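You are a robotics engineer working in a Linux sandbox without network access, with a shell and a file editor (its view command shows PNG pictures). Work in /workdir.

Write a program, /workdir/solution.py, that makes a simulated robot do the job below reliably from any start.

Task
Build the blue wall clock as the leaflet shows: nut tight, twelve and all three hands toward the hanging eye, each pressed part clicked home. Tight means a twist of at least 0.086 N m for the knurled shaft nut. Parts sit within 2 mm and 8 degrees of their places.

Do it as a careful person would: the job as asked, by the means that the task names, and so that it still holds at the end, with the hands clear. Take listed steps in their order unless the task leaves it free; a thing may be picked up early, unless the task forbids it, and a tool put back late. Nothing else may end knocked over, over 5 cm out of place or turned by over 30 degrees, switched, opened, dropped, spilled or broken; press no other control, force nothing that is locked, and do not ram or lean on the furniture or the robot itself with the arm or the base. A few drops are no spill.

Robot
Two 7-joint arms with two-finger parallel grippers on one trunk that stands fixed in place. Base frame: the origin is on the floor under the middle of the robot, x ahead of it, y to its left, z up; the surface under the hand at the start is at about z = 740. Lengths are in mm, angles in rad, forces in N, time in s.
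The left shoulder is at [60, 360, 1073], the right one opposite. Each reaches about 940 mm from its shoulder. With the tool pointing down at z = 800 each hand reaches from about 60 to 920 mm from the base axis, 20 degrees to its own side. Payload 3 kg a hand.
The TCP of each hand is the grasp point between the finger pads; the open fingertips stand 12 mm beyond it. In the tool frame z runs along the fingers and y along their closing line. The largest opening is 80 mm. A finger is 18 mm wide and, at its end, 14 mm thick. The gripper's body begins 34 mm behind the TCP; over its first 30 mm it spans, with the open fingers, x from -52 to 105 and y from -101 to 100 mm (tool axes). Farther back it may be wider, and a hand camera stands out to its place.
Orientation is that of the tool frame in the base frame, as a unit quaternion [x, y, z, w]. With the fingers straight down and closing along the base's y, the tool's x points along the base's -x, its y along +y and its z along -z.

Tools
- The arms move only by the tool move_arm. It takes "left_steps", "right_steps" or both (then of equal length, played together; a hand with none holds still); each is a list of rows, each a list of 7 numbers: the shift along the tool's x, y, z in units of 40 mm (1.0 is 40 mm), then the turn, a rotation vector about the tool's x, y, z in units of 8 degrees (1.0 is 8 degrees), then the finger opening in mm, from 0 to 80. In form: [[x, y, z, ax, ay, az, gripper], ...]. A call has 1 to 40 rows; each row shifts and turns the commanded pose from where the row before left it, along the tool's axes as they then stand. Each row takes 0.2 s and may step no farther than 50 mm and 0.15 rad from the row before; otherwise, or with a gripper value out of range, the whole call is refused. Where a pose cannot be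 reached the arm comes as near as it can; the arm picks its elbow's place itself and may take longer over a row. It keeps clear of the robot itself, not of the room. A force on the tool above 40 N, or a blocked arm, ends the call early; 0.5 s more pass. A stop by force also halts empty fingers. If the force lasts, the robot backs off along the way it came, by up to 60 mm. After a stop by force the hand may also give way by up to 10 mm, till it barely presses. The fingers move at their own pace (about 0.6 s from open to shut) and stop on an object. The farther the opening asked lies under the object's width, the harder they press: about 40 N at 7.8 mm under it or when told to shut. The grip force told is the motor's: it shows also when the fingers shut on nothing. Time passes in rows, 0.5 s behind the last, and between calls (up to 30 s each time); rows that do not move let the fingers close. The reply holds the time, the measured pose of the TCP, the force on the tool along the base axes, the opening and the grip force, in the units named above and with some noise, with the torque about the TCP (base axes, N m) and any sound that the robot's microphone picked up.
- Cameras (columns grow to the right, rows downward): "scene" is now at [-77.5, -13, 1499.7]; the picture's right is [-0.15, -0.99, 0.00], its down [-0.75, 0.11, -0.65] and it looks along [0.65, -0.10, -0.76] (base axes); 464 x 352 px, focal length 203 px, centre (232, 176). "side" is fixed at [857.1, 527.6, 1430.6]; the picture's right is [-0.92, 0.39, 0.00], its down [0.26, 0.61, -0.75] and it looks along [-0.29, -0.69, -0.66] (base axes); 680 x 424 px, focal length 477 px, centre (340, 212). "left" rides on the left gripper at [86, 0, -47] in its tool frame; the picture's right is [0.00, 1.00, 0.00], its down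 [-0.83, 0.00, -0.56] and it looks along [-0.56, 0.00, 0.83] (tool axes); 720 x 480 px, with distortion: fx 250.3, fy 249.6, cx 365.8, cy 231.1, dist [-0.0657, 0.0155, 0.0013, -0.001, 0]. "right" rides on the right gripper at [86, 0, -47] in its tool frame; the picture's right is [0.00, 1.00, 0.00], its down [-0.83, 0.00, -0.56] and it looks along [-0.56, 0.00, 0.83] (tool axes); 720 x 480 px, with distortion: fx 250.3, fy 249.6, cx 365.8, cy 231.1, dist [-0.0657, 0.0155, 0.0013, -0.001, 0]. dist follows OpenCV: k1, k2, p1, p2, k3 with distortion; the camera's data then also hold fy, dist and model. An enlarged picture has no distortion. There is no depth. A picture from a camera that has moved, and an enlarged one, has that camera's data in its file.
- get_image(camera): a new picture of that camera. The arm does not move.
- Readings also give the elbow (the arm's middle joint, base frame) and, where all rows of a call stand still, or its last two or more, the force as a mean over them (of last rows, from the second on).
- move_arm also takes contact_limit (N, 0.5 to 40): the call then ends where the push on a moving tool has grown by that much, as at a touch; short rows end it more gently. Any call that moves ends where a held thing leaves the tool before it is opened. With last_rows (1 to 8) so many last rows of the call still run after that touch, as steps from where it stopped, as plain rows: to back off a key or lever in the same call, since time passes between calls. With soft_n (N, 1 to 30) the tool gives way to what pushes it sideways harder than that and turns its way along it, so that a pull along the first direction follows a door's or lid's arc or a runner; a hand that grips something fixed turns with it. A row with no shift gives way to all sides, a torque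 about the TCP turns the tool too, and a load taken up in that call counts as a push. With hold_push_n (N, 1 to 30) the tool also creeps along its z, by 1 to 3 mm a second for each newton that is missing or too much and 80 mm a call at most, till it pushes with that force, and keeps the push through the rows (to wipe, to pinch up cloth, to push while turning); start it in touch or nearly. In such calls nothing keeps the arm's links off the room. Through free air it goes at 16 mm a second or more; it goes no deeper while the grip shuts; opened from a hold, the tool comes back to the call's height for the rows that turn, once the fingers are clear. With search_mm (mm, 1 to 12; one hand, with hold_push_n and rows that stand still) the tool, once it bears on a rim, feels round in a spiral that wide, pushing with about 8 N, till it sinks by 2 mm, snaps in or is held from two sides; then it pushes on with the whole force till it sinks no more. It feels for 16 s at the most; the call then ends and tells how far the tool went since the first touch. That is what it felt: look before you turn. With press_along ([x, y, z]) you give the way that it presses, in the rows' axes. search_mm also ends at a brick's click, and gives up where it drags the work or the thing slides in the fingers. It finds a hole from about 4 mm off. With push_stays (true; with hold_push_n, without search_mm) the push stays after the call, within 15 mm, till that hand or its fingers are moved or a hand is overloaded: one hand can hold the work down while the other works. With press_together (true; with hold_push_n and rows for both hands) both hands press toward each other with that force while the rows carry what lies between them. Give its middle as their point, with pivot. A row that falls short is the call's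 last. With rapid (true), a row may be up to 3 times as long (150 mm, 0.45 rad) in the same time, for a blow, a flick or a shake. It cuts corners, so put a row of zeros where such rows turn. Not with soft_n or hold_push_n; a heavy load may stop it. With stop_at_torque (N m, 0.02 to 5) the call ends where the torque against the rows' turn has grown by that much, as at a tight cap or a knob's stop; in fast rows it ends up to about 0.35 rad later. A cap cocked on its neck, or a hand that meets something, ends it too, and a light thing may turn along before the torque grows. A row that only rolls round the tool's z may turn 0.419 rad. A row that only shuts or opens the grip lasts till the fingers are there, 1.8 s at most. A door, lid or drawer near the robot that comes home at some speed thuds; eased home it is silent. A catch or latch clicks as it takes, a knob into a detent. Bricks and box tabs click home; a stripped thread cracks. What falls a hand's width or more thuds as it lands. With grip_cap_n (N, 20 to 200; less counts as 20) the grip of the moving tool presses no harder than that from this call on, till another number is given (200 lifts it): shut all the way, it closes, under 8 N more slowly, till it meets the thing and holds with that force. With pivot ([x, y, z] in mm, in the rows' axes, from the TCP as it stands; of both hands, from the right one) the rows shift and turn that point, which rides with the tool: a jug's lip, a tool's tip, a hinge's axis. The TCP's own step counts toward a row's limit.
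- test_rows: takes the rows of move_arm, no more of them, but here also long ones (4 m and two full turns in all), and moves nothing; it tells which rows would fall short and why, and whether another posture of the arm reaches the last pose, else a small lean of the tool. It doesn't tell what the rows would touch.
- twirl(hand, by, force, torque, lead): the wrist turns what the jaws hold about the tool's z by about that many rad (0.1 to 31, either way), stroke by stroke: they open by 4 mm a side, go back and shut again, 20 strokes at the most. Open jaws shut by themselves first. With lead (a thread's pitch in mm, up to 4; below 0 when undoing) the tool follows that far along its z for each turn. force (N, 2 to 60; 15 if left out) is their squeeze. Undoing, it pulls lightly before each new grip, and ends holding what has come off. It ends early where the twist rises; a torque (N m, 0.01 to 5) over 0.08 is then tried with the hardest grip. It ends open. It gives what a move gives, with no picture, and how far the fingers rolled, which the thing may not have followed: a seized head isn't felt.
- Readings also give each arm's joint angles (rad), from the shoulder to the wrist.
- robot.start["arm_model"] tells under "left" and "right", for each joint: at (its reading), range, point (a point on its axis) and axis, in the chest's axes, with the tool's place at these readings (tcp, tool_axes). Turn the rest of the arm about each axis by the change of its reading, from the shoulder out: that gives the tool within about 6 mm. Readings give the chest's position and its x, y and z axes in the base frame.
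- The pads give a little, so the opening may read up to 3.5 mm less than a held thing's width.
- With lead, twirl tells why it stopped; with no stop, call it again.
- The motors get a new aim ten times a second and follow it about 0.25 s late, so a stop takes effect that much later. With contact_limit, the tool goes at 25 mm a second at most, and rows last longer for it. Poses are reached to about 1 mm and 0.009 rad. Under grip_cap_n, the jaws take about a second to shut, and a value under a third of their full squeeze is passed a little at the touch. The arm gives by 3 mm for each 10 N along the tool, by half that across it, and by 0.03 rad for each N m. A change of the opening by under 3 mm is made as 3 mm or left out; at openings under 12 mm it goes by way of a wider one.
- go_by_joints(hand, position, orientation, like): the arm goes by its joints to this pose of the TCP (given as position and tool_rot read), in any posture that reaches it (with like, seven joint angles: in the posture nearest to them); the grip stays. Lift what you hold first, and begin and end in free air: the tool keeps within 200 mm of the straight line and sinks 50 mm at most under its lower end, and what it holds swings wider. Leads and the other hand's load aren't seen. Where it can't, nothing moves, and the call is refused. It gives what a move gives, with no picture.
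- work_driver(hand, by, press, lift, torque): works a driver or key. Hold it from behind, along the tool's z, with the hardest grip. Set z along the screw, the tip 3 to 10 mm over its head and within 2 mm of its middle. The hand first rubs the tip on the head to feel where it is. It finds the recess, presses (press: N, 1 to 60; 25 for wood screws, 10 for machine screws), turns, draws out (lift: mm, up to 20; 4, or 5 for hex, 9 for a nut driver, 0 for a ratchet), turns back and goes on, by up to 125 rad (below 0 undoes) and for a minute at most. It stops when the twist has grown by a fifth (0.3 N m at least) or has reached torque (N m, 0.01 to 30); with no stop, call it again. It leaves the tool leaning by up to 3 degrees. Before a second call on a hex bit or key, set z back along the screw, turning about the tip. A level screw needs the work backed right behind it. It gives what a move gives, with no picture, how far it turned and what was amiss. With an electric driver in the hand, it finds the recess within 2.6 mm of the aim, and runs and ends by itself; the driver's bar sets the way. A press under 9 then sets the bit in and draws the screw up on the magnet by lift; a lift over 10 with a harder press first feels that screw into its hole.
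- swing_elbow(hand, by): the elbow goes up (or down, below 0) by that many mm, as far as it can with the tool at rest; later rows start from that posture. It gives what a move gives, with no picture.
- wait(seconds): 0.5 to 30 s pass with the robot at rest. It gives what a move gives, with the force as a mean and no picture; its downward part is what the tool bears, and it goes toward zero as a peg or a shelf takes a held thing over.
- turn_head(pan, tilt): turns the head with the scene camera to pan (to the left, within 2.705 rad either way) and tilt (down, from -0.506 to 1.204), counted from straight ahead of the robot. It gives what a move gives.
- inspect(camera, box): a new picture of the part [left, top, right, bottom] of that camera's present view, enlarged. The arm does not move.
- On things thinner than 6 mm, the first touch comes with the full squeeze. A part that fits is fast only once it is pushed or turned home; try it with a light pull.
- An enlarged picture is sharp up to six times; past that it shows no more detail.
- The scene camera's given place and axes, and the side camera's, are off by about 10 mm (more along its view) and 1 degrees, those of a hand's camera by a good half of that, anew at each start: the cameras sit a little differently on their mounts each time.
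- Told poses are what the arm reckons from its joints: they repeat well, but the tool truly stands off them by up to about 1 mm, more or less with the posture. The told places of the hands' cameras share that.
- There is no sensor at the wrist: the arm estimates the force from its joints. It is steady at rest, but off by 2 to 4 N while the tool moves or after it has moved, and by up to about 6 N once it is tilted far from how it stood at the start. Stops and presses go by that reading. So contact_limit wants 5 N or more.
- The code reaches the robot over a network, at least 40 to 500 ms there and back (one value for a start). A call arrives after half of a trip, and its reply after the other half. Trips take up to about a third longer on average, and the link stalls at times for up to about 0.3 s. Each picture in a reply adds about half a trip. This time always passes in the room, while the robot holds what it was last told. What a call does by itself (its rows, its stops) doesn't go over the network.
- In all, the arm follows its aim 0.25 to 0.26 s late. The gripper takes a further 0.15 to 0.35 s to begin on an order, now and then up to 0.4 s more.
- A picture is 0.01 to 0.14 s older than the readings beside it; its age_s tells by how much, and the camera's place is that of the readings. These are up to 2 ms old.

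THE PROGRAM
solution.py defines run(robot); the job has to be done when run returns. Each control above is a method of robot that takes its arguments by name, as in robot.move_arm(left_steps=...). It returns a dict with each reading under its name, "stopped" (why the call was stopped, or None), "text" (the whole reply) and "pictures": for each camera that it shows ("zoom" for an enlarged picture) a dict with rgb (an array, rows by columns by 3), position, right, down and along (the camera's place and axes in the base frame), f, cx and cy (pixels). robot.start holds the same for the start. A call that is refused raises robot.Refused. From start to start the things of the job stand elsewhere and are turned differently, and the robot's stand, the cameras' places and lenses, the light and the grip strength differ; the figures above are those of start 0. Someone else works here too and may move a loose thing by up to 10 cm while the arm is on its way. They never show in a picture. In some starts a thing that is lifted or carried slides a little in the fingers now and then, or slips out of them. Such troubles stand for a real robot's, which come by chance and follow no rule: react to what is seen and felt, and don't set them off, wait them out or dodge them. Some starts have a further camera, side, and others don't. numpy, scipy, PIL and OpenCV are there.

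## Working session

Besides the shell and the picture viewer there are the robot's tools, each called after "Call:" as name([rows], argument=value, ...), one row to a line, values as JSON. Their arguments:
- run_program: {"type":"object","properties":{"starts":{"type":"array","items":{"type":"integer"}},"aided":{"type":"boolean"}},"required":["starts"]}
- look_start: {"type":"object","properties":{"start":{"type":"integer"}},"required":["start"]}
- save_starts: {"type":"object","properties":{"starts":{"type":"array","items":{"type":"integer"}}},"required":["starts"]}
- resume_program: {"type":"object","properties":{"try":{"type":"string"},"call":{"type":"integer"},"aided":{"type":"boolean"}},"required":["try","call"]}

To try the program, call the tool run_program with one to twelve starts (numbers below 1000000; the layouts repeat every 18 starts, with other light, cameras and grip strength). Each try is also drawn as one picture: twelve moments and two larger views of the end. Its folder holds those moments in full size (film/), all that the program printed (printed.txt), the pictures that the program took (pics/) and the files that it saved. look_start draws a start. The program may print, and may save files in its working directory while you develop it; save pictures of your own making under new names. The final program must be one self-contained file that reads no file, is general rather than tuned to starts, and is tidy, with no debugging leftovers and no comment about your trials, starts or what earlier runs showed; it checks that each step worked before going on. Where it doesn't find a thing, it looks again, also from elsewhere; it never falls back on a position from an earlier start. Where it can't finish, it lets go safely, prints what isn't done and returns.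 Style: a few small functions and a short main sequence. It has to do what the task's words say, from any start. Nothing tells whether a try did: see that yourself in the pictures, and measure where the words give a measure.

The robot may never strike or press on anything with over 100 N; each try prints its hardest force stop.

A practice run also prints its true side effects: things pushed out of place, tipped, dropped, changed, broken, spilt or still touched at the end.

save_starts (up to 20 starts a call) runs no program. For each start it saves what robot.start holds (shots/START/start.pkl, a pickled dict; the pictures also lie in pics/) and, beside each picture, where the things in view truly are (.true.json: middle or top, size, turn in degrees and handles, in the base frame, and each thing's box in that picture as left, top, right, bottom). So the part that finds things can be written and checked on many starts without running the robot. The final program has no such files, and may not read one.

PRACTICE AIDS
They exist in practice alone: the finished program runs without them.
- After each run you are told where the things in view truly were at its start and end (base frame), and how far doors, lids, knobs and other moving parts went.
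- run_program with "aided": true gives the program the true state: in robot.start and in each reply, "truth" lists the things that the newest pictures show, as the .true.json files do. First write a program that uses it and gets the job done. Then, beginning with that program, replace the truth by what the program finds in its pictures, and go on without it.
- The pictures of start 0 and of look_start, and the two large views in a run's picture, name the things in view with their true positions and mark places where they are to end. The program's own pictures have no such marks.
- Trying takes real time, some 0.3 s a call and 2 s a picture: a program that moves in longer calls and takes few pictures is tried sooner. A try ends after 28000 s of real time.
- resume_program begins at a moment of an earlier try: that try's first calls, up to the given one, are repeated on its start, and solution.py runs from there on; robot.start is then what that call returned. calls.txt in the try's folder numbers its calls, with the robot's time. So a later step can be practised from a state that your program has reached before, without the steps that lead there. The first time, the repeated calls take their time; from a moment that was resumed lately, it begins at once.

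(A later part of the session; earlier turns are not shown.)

```bash
cd /workdir && cat src/f_*.py; cat src/z_debug.py; cat mx.sh mk.sh lg.sh
```

```text
# ---------------------------------------------------------------- the steps

WEIGHT_ON_NUT = 10


def holding(arm, part, m):
    """The pose of the tool that brings the part in its fingers to a pose."""
    tool = m @ inv(arm.grasp)
    if part.size > 25 and lean_of(tool) > 1.2:
        return tool
    upright = tool_down((0, 0, 0), yaw_of(tool))
    return pose(*m[:3, 3] - carry(upright, arm.grasp[:3, 3])) @ upright


def sight_up(arm, part, plan):
    """Looks at a part from above and from where the fingers are about to take it."""
    straight = lambda m: m if lean_of(m) > 6 else level(m)
    overlook(arm, part, plan.first, yaw_of(plan.first @ plan.grip.pose))
    m, agree, above = see(arm, part, plan.first, 8)
    if agree > SURE:
        arm.travel(raised(straight(m) @ plan.grip.pose, 24), 0)
        _, agree, beside = see(arm, part, m, 1, 0)
        if agree > SURE - 0.15:
            m = fit([above, beside], m, part.slack(), 1)[0]
            return straight(unrolled(m) if part.rolls else m)
    raise Missing('it is not where it was')


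def grab(bench, part, plan):
    arm, grip = bench.use(plan.arm), plan.grip
    arm.opening = float(grip.opening)
    part.pose = sight_up(arm, part, plan)
    goal = part.pose @ grip.pose
    arm.settle(raised(goal, 13))
    arm.lower(arm.tool[2, 3] - goal[2, 3], 3, 8)
    if arm.tool[2, 3] > goal[2, 3] + 3.5:
        raise Trouble('the fingers do not get down beside it')
    if arm.force[2] > 6:
        arm.ease()
    arm.grip(0, grip_cap_n=part.squeeze)
    arm.stay(0.6)
    if abs(arm.width - grip.width) > 0.8 + 0.07 * grip.width:
        raise Trouble('the fingers did not close on it')
    arm.grasp, arm.held_width = inv(arm.tool) @ part.pose, arm.width


def room_needed(bench, part):
    """The least shift of the clock after which an arm can bring a part into it."""
    def serves(frame, reach):
        plan = bench.plan(part, frame)
        return plan.cost < 1000 and plan.arm.span(plan.last @ plan.grip.pose) < reach

    if not serves(bench.case.pose, REACH - 10):
        shifts = sorted(itertools.product(range(-120, 31, 10), range(-120, 121, 10)), key=norm)
        for reach, shift in itertools.product((REACH - 35, REACH - 15), shifts):
            if bench.has_room(pose(*shift) @ bench.case.pose) and serves(pose(*shift) @ bench.case.pose, reach):
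                return pose(*shift)


def draw_nearer(bench, shift):
    """Slides the clock over the mat, held by its wall."""
    bench.find_clock(-yaw_of(bench.case.pose))
    handle = bench.dial if bench.dial.inside else bench.case
    handle.pose = bench.seat(handle)
    plan = bench.plan(handle, shift @ bench.case.pose)
    grab(bench, handle, plan)
    plan.arm.move(shift @ plan.arm.tool, step=6, contact_limit=15)
    bench.case.pose = level(plan.arm.tool @ plan.arm.grasp) @ inv(handle.seat)
    plan.arm.release()


def pick(bench, part, tried):
    shift = room_needed(bench, part)
    if shift is not None:
        draw_nearer(bench, shift)
    plan = bench.plan(part, bench.case.pose, tried)
    tried.append(plan.grip)
    grab(bench, part, plan)
    part.source, part.doubt = part.pose, 0
    see_in_hand(plan.arm, part)
    plan.arm.lift(9, step=3)
    plan.arm.lift(35)


def put_back(arm, part):
    arm.travel(raised(part.source @ inv(arm.grasp), 15))
    arm.lower(16)
    part.pose = part.source
    arm.release()


def insert(bench, part):
    """Brings the part in the fingers to its seat, feels for the way in, and lets it go."""
    arm = bench.arm
    way = min(part.ways_in(bench.case.pose), key=lambda m: arm.effort(m @ inv(arm.grasp)))
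    seat = inv(bench.case.pose) @ way
    over = lambda height: holding(arm, part, raised(bench.case.pose @ seat, height))
    height = lambda: (arm.tool @ arm.grasp - bench.case.pose @ seat)[2, 3]
    above = bench.find_clock(yaw_of(over(0)) - yaw_of(bench.case.pose))
    see_in_hand(arm, part)
    arm.travel(over(part.hover + 6), 0)
    if part.size < 60 and not bench.see_clock(1, 0, earlier=above) and not part.rolls:
        raise Trouble('the clock is not where it was')
    see_in_hand(arm, part)
    arm.move(over(part.hover))
    arm.settle(over(part.hover), arm.grasp[:3, 3])
    arm.sounds = part.sounds = []
    if not part.tight:
        arm.lower(part.hover + 1.5)
    if height() > part.rim:
        arm.stay(1, hold_push_n=8, search_mm=3)
    if height() > part.rim and not arm.sounds:
        raise Trouble('it did not go in')
    if part.tight:
        arm.press()
    part.pose = arm.tool @ arm.grasp
    arm.release()
    part.inside, part.home = True, bool(part.sounds) and part.sounds[-1] != 'pop'


def push_home(bench, part):
    """Presses on a part with the fingertips; one that does not click is only touched down."""
    point, opening = part.push
    options = [(arm, part.seat @ raised(tool_down(point, yaw), TIP)) for arm in bench.arms for yaw in (90, -90)]
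    arm, tool = min(options, key=lambda o: o[0].effort(bench.case.pose @ o[1]) + 8 * (o[0] is not bench.arm))
    bench.use(arm).opening = float(opening)
    bench.find_clock(yaw_of(tool))
    arm.travel(raised(bench.case.pose @ tool, 25), 0)
    arm.settle(raised(bench.case.pose @ tool, 13))
    arm.sounds = []
    arm.lower(15)
    if part.clicks:
        arm.press()
    arm.ease()
    arm.lift(35)
    part.sounds = part.sounds + arm.sounds
    part.home = bool(part.sounds) and arm.sounds[-1:] != ['pop']


def screw_down(bench, nut):
    """Turns the nut, pressing so that the clock stays, till the hardest grip slips down it or the clock gives way."""
    arm = bench.arm
    for _ in range(12):
        axis = carry(bench.seat(nut), (0, 0, 14.8))
        start = tool_down(axis, 100 + bearing(axis, arm.shoulder))
        arm.opening = 28.0
        arm.travel(raised(start, 3), 0)
        arm.settle(start)
        arm.grip(0, grip_cap_n=200)
        arm.stay(0.8, hold_push_n=WEIGHT_ON_NUT)
        if abs(arm.width - nut.grips[0].width) > 2:
            raise Trouble('the fingers did not close on it')
        height, heading = arm.tool[2, 3], yaw_of(bench.case.pose)
        for _ in range(4):
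            arm.play([(0, 0, 0, 0, 0, 75 / 8 / 5)] * 5, hold_push_n=WEIGHT_ON_NUT)
            if not bench.see_clock(3, 40, -35):
                raise Trouble('the dial is not seen')
            nut.home = height - arm.tool[2, 3] > 1.4 or wrap(heading - yaw_of(bench.case.pose)) > 12
            if nut.home:
                return arm.release(12)
        arm.ease()
        arm.grip(28)
    raise Trouble('it does not get tight')


def check(bench, part):
    """Looks whether a part lies in its seat, if need be once more from above; tells how far over it."""
    for again in (False, True):
        if again or not bench.see_clock(4):
            bench.find_clock(yaw_of(bench.arm.tool) - yaw_of(bench.case.pose))
        seat = bench.seat(part)
        m, agree, _ = see(bench.arm, part, raised(seat, part.rim / 2), 1, depth=2 + part.rim / 2, side=0.3)
        x, y, z = (inv(seat) @ m)[:3, 3]
        if agree > SURE - 0.1 and math.hypot(x, y) < 2.5 and abs(wrap(yaw_of(m) - yaw_of(seat), part.period or 1)) < 7:
            return z
    raise (Trouble if part.home else Missing)('it is not seen in its seat')


def fasten(bench, part):
    """Makes a part fast that has been put into its place."""
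    proud = check(bench, part) > 1.2
    if part.name == 'nut' and not part.home:
        screw_down(bench, part)
        check(bench, part)
    elif not part.home and (part.clicks or proud):
        push_home(bench, part)
        if part.clicks and not part.home:
            raise Trouble('it has not clicked')
        check(bench, part)


def recover(bench, part, troubles):
    """Gets clear after a step has failed, and finds out where the part is."""
    arm = bench.arm
    arm.read(arm.robot.wait(seconds=0.6))
    if arm.holds():
        arm.ease()
        arm.lift(30)
        if len(troubles) % 3 == 0:
            put_back(arm, part)
        return
    slipped = arm.grasp is not None
    if slipped:
        part.pose = arm.tool @ arm.grasp
    arm.release()
    if isinstance(troubles[-1], Missing):
        part.inside = slipped and norm((part.pose - bench.seat(part))[:2, 3]) < 3 and part is not bench.dial
        if not part.inside:
            bench.find_again(part)


def build_in(bench, part):
    """Puts a part into the clock and makes it fast; a step that fails is tried again."""
    tried, troubles = [], []
    while len(troubles) < 8:
        try:
            if troubles:
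                recover(bench, part, troubles)
            if not part.inside and not bench.arm.holds():
                pick(bench, part, tried)
            if not part.inside:
                insert(bench, part)
            fasten(bench, part)
            return bench.built.append(part)
        except Trouble as trouble:
            print(f'{part.name}: {trouble}')
            troubles.append(trouble)
    raise Stuck(f'the {part.name} is not fast in its place')


def withdraw(bench):
    """Lays down what is still in the fingers and takes the hand away."""
    with contextlib.suppress(Trouble):
        if bench.arm.holds():
            bench.arm.lift(30)
            put_back(bench.arm, bench.loose()[0])
    with contextlib.suppress(Trouble):
        bench.arm.release()
        bench.arm.park()


def run(robot):
    bench = Bench(robot)
    try:
        bench.survey()
        for part in bench.loose():
            build_in(bench, part)
        print('The clock is built.')
    except (Trouble, Stuck, robot.Refused) as reason:
        print(f'Stopped: {reason}. Not done:', ', '.join(part.name for part in bench.parts if part not in bench.built))
    withdraw(bench)


# ---- development only
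import pickle, time, traceback, sys
_LOG = open('log.txt', 'w'); _N = [0]; _SEEN = []
def say(*a):
    print(*[np.round(x, 2) if isinstance(x, (np.ndarray, float)) else x for x in a], file=_LOG, flush=True)
_print = print
def print(*a, **k):
    _print(*a, **k)
    if 'file' not in k: say('!!', *a)
def ps(m):
    r = Rotation.from_matrix(m[:3, :3]).as_euler('ZYX', degrees=True)
    if abs(r[2]) > 90: r = Rotation.from_matrix((m @ pose(pitch=180))[:3, :3]).as_euler('ZYX', degrees=True)
    return '[%.2f %.2f %.2f | %.1f %.1f %.1f]' % (*m[:3, 3], *r)
class Spy:
    def __init__(self, robot): self._r = robot; self.start = robot.start; self.Refused = robot.Refused; self.truth = {}
    def __getattr__(self, name):
        def call(**kw):
            rep = getattr(self._r, name)(**kw); _N[0] += 1; self.last = rep; self.kw = kw
            if name == 'inspect':
                self.zoom = _N[0]
                h = re.findall('heard.*', rep['text'])
                if h: say('  inspect', h)
            return rep
        return call
_read = Arm.read
def _r(self, reply):
    _read(self, reply)
    if reply is not self.robot.start:
        extra = [l for l in reply['text'].split('\n') if l and not re.match(r'(time|left_|right_|chest|head |left joints|right joints|truth|stops so far)', l)]
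        opts = ' '.join(f'{k[:7]}={v}' for k, v in self.robot.kw.items() if not k.endswith('steps'))
        say(f"  #{_N[0]} t{reply['time']:.1f} {self.side[0]}", ps(self.tool), 'w%.1f/%.0f' % (self.width, self.opening), 'g%.0f' % reply[self.side + '_gripper_force'], 'F', *self.force.round(1), 'Mz', reply[self.side + '_moment'][2], opts, '|', ' | '.join(extra)[:300])
    return reply
Arm.read = _r
_vinit = View.__init__
def _vi(self, picture, tool, mount, opening=None):
    _vinit(self, picture, tool, mount, opening); self.meta = dict(call=_N[0], tool=tool.copy(), mount=mount, opening=opening, f=picture['f'], cx=picture['cx'], cy=picture['cy']); _LAST[0] = self
_LAST = [None]
View.__init__ = _vi
def _note(kind, name, view, m, agree, **kw):
    _SEEN.append(dict(view.meta, kind=kind, name=name, m=m, agree=agree, **kw)); pickle.dump(_SEEN, open('seen.pkl', 'wb'))
_see = see
def see(arm, part, guess, within, *a, **k):
    t0 = time.time(); m, agree, sight = _see(arm, part, guess, within, *a, **k)
    who = sys._getframe(1).f_code.co_name
    say(f'see#{_N[0]} {who} {part.name}', ps(m), 'q%.2f' % agree, 'moved', ps(inv(guess) @ m), '%.1fs' % (time.time() - t0))
    _note(who, part.name, sight[0], m, agree, guess=guess); return m, agree, sight
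_sih = see_in_hand
def see_in_hand(arm, part):
    g0 = arm.grasp; _sih(arm, part); v = _LAST[0]
    q = fit([(v, part.edges)], arm.grasp, (.01,) * 3 + (0,) * 3, .1)[1]
    say(f'hand#{_N[0]} {part.name}', ps(pose(pitch=180) @ arm.grasp), 'q%.2f' % q, 'was', ps(pose(pitch=180) @ g0), 'free', fit([(v, part.edges)], arm.grasp, (3, 3, 3, 0, 0, 0), 1)[0][:3, 3]); _note('hand', part.name, v, arm.grasp, q, guess=g0)
_lp = likely_poses
def likely_poses(view, part, centre, radius):
    out = _lp(view, part, centre, radius); _note('wide', part.name, view, np.eye(4), 0, centre=centre, radius=radius)
    say(f'likely#{_N[0]} {part.name} r{radius}', [(round(float(s), 2), int(m[0, 3]), int(m[1, 3])) for s, m in sorted(out, key=lambda p: -p[0])[:6]]); return out
_cal = Arm.calibrate
def _c(self):
    ok = _cal(self); say('cal', self.side, ok, ps(inv(CAMERA) @ self.mount)); return ok
Arm.calibrate = _c
_B = [None]
def _state(bench):
    return dict(call=_N[0], arm=bench.arm.side, built=[p.name for p in bench.built], parts={p.name: (p.pose, p.source, p.home, p.inside, p.doubt) for p in bench.parts},
                arms={a.side: dict(mount=a.mount, opening=a.opening, lens={k: v for k, v in a.lens.items() if k != 'rgb'}, grasp=a.grasp, held_width=a.held_width) for a in bench.arms})
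_STATES = {}
def _wrap(name):
    f = globals()[name]
    def g(bench, *a, **k):
        _B[0] = bench; tag = f"{name} {getattr(a[0], 'name', '')}"
        say(f'==== #{_N[0]}', tag, 'clock', ps(bench.case.pose))
        _STATES[_N[0], tag] = _state(bench); pickle.dump(_STATES, open('states.pkl', 'wb'))
        out = f(bench, *a, **k)
        if name == 'check': say('   check z %.2f' % out)
        if name == 'grab': say('   grabbed', ps(a[0].pose), 'cost %.0f' % a[1].cost, a[1].arm.side)
        return out
    globals()[name] = g
for _n in 'build_in grab draw_nearer insert push_home screw_down fasten check'.split(): _wrap(_n)
def _off(name):
    f = getattr(Arm, name)
    def g(self, *a, **k):
        out = f(self, *a, **k); b = _B[0]
        if b and len(b.built) < 15 and (name != 'stay' or 'search_mm' in k):
            p = b.parts[len(b.built)]
            if self.grasp is not None:
                d = inv(b.seat(p)) @ self.tool @ self.grasp
                if norm(d[:3, 3]) < 40: say(f'   off after {name}', ps(d))
            elif name != 'settle':
                d = inv(b.seat(p)) @ self.tool @ pose(z=TIP)
                if norm(d[:3, 3]) < 40: say(f'   tips after {name}', ps(d))
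        return out
    setattr(Arm, name, g)
for _n in 'settle lower stay press'.split(): _off(_n)
def restore(robot, run_dir, call):
    S = [s for (c, tag), s in pickle.load(open(f'/workdir/runs/{run_dir}/states.pkl', 'rb')).items() if c == call][0]
    _N[0] = call; rep = robot.wait(seconds=.5)
    robot.start = dict(rep, pictures={k: a['lens'] for k, a in S['arms'].items()})
    bench = Bench(robot)
    for a in bench.arms:
        a.__dict__.update(S['arms'][a.side])
        if a.side == S['arm']: bench.arm = a
    for p in bench.parts: p.pose, p.source, p.home, p.inside, p.doubt = S['parts'][p.name]
    bench.built = [p for p in bench.parts if p.name in S['built']]; _B[0] = bench
    return bench
_run = run
def run(robot):
    try: main(Spy(robot))
    except BaseException: say(traceback.format_exc()); raise
main = _run
#!/bin/bash
cd /workdir; cat src/[a-f]_*.py src/z_debug.py "$@" > solution.py; python3 -m py_compile solution.py
#!/bin/bash
cat "$@" > /workdir/solution.py
#!/bin/bash
# lg.sh RUN FROMCALL TOCALL
awk -v a=$2 -v b=${3:-99999} '{ if (match($0,/#[0-9]+/)) n=substr($0,RSTART+1,RLENGTH-1)+0; if (n>=a && n<=b) print }' runs/${1/_/_start}/log.txt | sed -E 's/ Mz [-0-9.]*//; s/stopped in row ([0-9]+) \((left|right) hand\): the force on the tool changed by as much as was asked; the commanded pose is now the measured one/TOUCH/; s/; the commanded pose is now the measured one//; s/ moved \[/ d[/; s/ [0-9.]+s$//; s/ +\| *$//; s/([0-9]\.[0-9])0 /\1 /g; s/ t[0-9.]+ / /; s/ -?0\.[0-4] -?0\.[0-4]\]/]/g' | cut -c1-${W:-200}
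```

```bash
cd /workdir && cat sv.py ed.py sh.py; ls runs/019_start14 | head; grep -h "battery" runs/019_start14/log.txt | cut -c1-170 | head -30
```

```text
from mock2 import *
import collections
P={p.name:p for p in kit()}
def load(run): return pickle.load(open(f'/workdir/runs/{run}/seen.pkl','rb'))
_F={}
def vw(run,e):
    d=f'/workdir/runs/{run}'
    if run not in _F: _F[run]=[(f,json.load(open(f[:-3]+'json'))) for f in sorted(glob.glob(d+'/pics/*zoom.png'),key=lambda f:int(f.split('/')[-1].split('_')[0]))]
    calls=[int(l.split()[0]) for l in open(d+'/calls.txt') if 'inspect' in l]; k=len(_F[run])-len(calls)+calls.index(e['call'])
    f=min((abs(i-k),f) for i,(f,j) in enumerate(_F[run]) if abs(j['f']-e['f'])+abs(j['cx']-e['cx'])+abs(j['cy']-e['cy'])<.2)[1]
    rgb=np.array(Image.open(f).convert('RGB'))
    return View(dict(rgb=rgb,f=e['f'],cx=e['cx'],cy=e['cy']),e['tool'],e['mount'],e['opening'])
def err(T,e,m=None):
    m=e['m'] if m is None else m; p=P[e['name']]; t=min(true_poses(T,p),key=lambda t:norm((t-m)[:2,3]))
    return norm((t-m)[:2,3]), abs(wrap(math.degrees(math.atan2(m[1,0],m[0,0]))-yaw_of(t),p.period or 1e-3))
if __name__=='__main__':
    R=collections.defaultdict(lambda:([],[]))
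    for d in sorted(glob.glob(f'runs/{sys.argv[1]}_start*')):
        run=d.split('/')[1]; s=int(run.split('start')[1]); T=things(s%18)
        for e in load(run):
            if e['kind']=='seek':
                dd,a=err(T,e); R[e['name'].split()[0]][int(dd>8 or a>8)].append(f"{s}#{e['call']}:{e['agree']:.2f}({dd:.0f},{a:.0f})")
    for n,(g,b) in R.items(): print(n,'GOOD',*g); print('     BAD',*b)
def sub(f,a,b,n=1):
    f='/workdir/src/'+[x for x in __import__('os').listdir('/workdir/src') if x.startswith(f)][0]
    s=open(f).read(); assert s.count(a)>=1,(f,a); assert n==0 or s.count(a)==n,(f,a,s.count(a)); open(f,'w').write(s.replace(a,b))
# sh.py RUN call[,call..] [width] -> /tmp/a.png : seen entries drawn
import sys
from sv import *
import lib
def show(run,calls,size=520,crop=60,raw=False):
    S=load(run); ims=[]
    for c in calls:
        e=[e for e in S if e['call']==c][-1]; v=vw(run,e)
        if raw or e['kind']=='wide':
            im=np.clip(v.rgb,0,255).astype(np.uint8); im=cv2.resize(im,None,fx=size/im.shape[1],fy=size/im.shape[1],interpolation=cv2.INTER_AREA)
        else: im=lib.draw(v,e['m'],P[e['name']].edges,crop,size)
        im=im.copy(); cv2.putText(im,f"{run[4:]} #{c} {e['name']} {e['agree']:.2f}",(4,14),0,.45,(255,255,0),1); ims.append(im)
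    return ims
if __name__=='__main__':
    ims=[]; size=int(sys.argv[1]); cols=int(sys.argv[2])
    for a in sys.argv[3:]:
        run,cs=a.split(':'); raw=run.endswith('r'); run=run.rstrip('r'); run=run.replace('_','_start')
        ims+=show(run,[int(c) for c in cs.split(',')],size,raw=raw)
    H=max(i.shape[0] for i in ims); W=max(i.shape[1] for i in ims); rows=-(-len(ims)//cols)
    out=np.zeros((rows*H,cols*W,3),np.uint8)
    for k,i in enumerate(ims): out[k//cols*H:k//cols*H+i.shape[0],k%cols*W:k%cols*W+i.shape[1]]=i
    Image.fromarray(out).save('/tmp/a.png')
calls.txt
film
film.png
log.txt
pics
printed.txt
seen.pkl
solution.py
states.pkl
likely#28 battery r130 [(0.14, 605, 458), (0.14, 621, 461)]
see#29 seek battery [619.79 460.88 748.20 | 4.2 -0.5 0.0] q0.63 moved [-1.71 -0.67 -2.80 | -5.8 -0.5 0.0] 2.5s
==== #114 build_in battery clock [712.43 144.08 740.45 | -79.5 -0.0 -0.0]
==== #114 grab battery clock [712.43 144.08 740.45 | -79.5 -0.0 -0.0]
see#116 sight_up battery [621.27 461.44 747.25 | 4.4 0.9 0.0] q0.47 moved [1.51 0.45 -0.97 | 0.2 1.4 0.0] 2.0s
see#118 sight_up battery [620.01 461.21 747.52 | 4.4 0.3 0.0] q0.45 moved [-1.28 -0.14 0.26 | 0.0 -0.6 -0.0] 1.3s
hand#125 battery [15.43 -0.05 -8.99 | -0.1 0.1 0.0] q0.00 was [15.43 -0.05 -8.99 | -0.1 0.1 0.0] free [-14.92  -0.11   8.39]
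==== #127 insert battery clock [712.43 144.08 740.45 | -79.5 -0.0 -0.0]
hand#130 battery [15.43 -0.05 -8.99 | -0.1 0.1 0.0] q0.14 was [15.43 -0.05 -8.99 | -0.1 0.1 0.0] free [-15.35   0.1    8.96]
hand#133 battery [15.43 -0.05 -8.99 | -0.1 0.1 0.0] q0.02 was [15.43 -0.05 -8.99 | -0.1 0.1 0.0] free [-16.21   0.04   8.95]
!! battery: it did not go in
==== #140 insert battery clock [712.25 143.99 740.75 | -79.5 -0.0 -0.0]
hand#143 battery [15.43 -0.05 -8.99 | -0.1 0.1 0.0] q0.19 was [15.43 -0.05 -8.99 | -0.1 0.1 0.0] free [-15.09   0.11   8.89]
hand#146 battery [15.43 -0.05 -8.99 | -0.1 0.1 0.0] q0.26 was [15.43 -0.05 -8.99 | -0.1 0.1 0.0] free [-15.97   0.05   9.2 ]
==== #152 fasten battery clock [711.91 144.32 741.40 | -79.6 -0.0 -0.0]
==== #152 check battery clock [711.91 144.32 741.40 | -79.6 -0.0 -0.0]
see#154 check battery [695.33 139.50 756.90 | -74.9 -0.0 -0.0] q0.12 moved [1.16 0.76 -3.82 | 4.7 -0.0 0.0] 1.4s
see#157 check battery [693.26 140.86 765.04 | -83.5 -0.0 0.0] q0.17 moved [-0.27 -1.05 4.49 | -3.9 0.0 0.0] 1.6s
!! battery: it is not seen in its seat
likely#163 battery r130 [(0.56, 692, 150), (0.14, 676, 172), (0.14, 707, 172), (0.13, 800, 162), (0.13, 769, 162), (0.13, 778, 141)]
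see#164 seek battery [691.44 153.11 763.69 | 102.5 -25.9 0.0] q0.96 moved [2.42 0.78 3.69 | 12.5 -25.9 0.0] 1.9s
==== #164 grab battery clock [712.24 144.06 740.70 | -79.6 -0.0 -0.0]
see#166 sight_up battery [691.78 153.48 764.66 | 102.0 -25.9 -0.0] q0.85 moved [0.69 -0.42 0.75 | -0.5 0.0 -0.2] 1.9s
see#168 sight_up battery [692.07 153.39 764.36 | 101.4 -25.7 0.0] q0.72 moved [-0.27 -0.26 -0.21 | -0.6 0.2 -0.3] 1.3s
!! battery: the fingers do not get down beside it
==== #177 grab battery clock [712.24 144.06 740.70 | -79.6 -0.0 -0.0]
see#179 sight_up battery [692.09 149.53 764.60 | 103.3 -25.5 0.0] q0.86 moved [-3.29 0.37 2.16 | 1.3 -0.2 0.6] 2.4s
see#181 sight_up battery [692.14 149.42 764.40 | 102.6 -25.3 0.0] q0.71 moved [-0.20 -0.02 -0.13 | -0.7 0.2 -0.3] 1.6s
!! battery: the fingers do not get down beside it
==== #189 grab battery clock [712.24 144.06 740.70 | -79.6 -0.0 -0.0]
```

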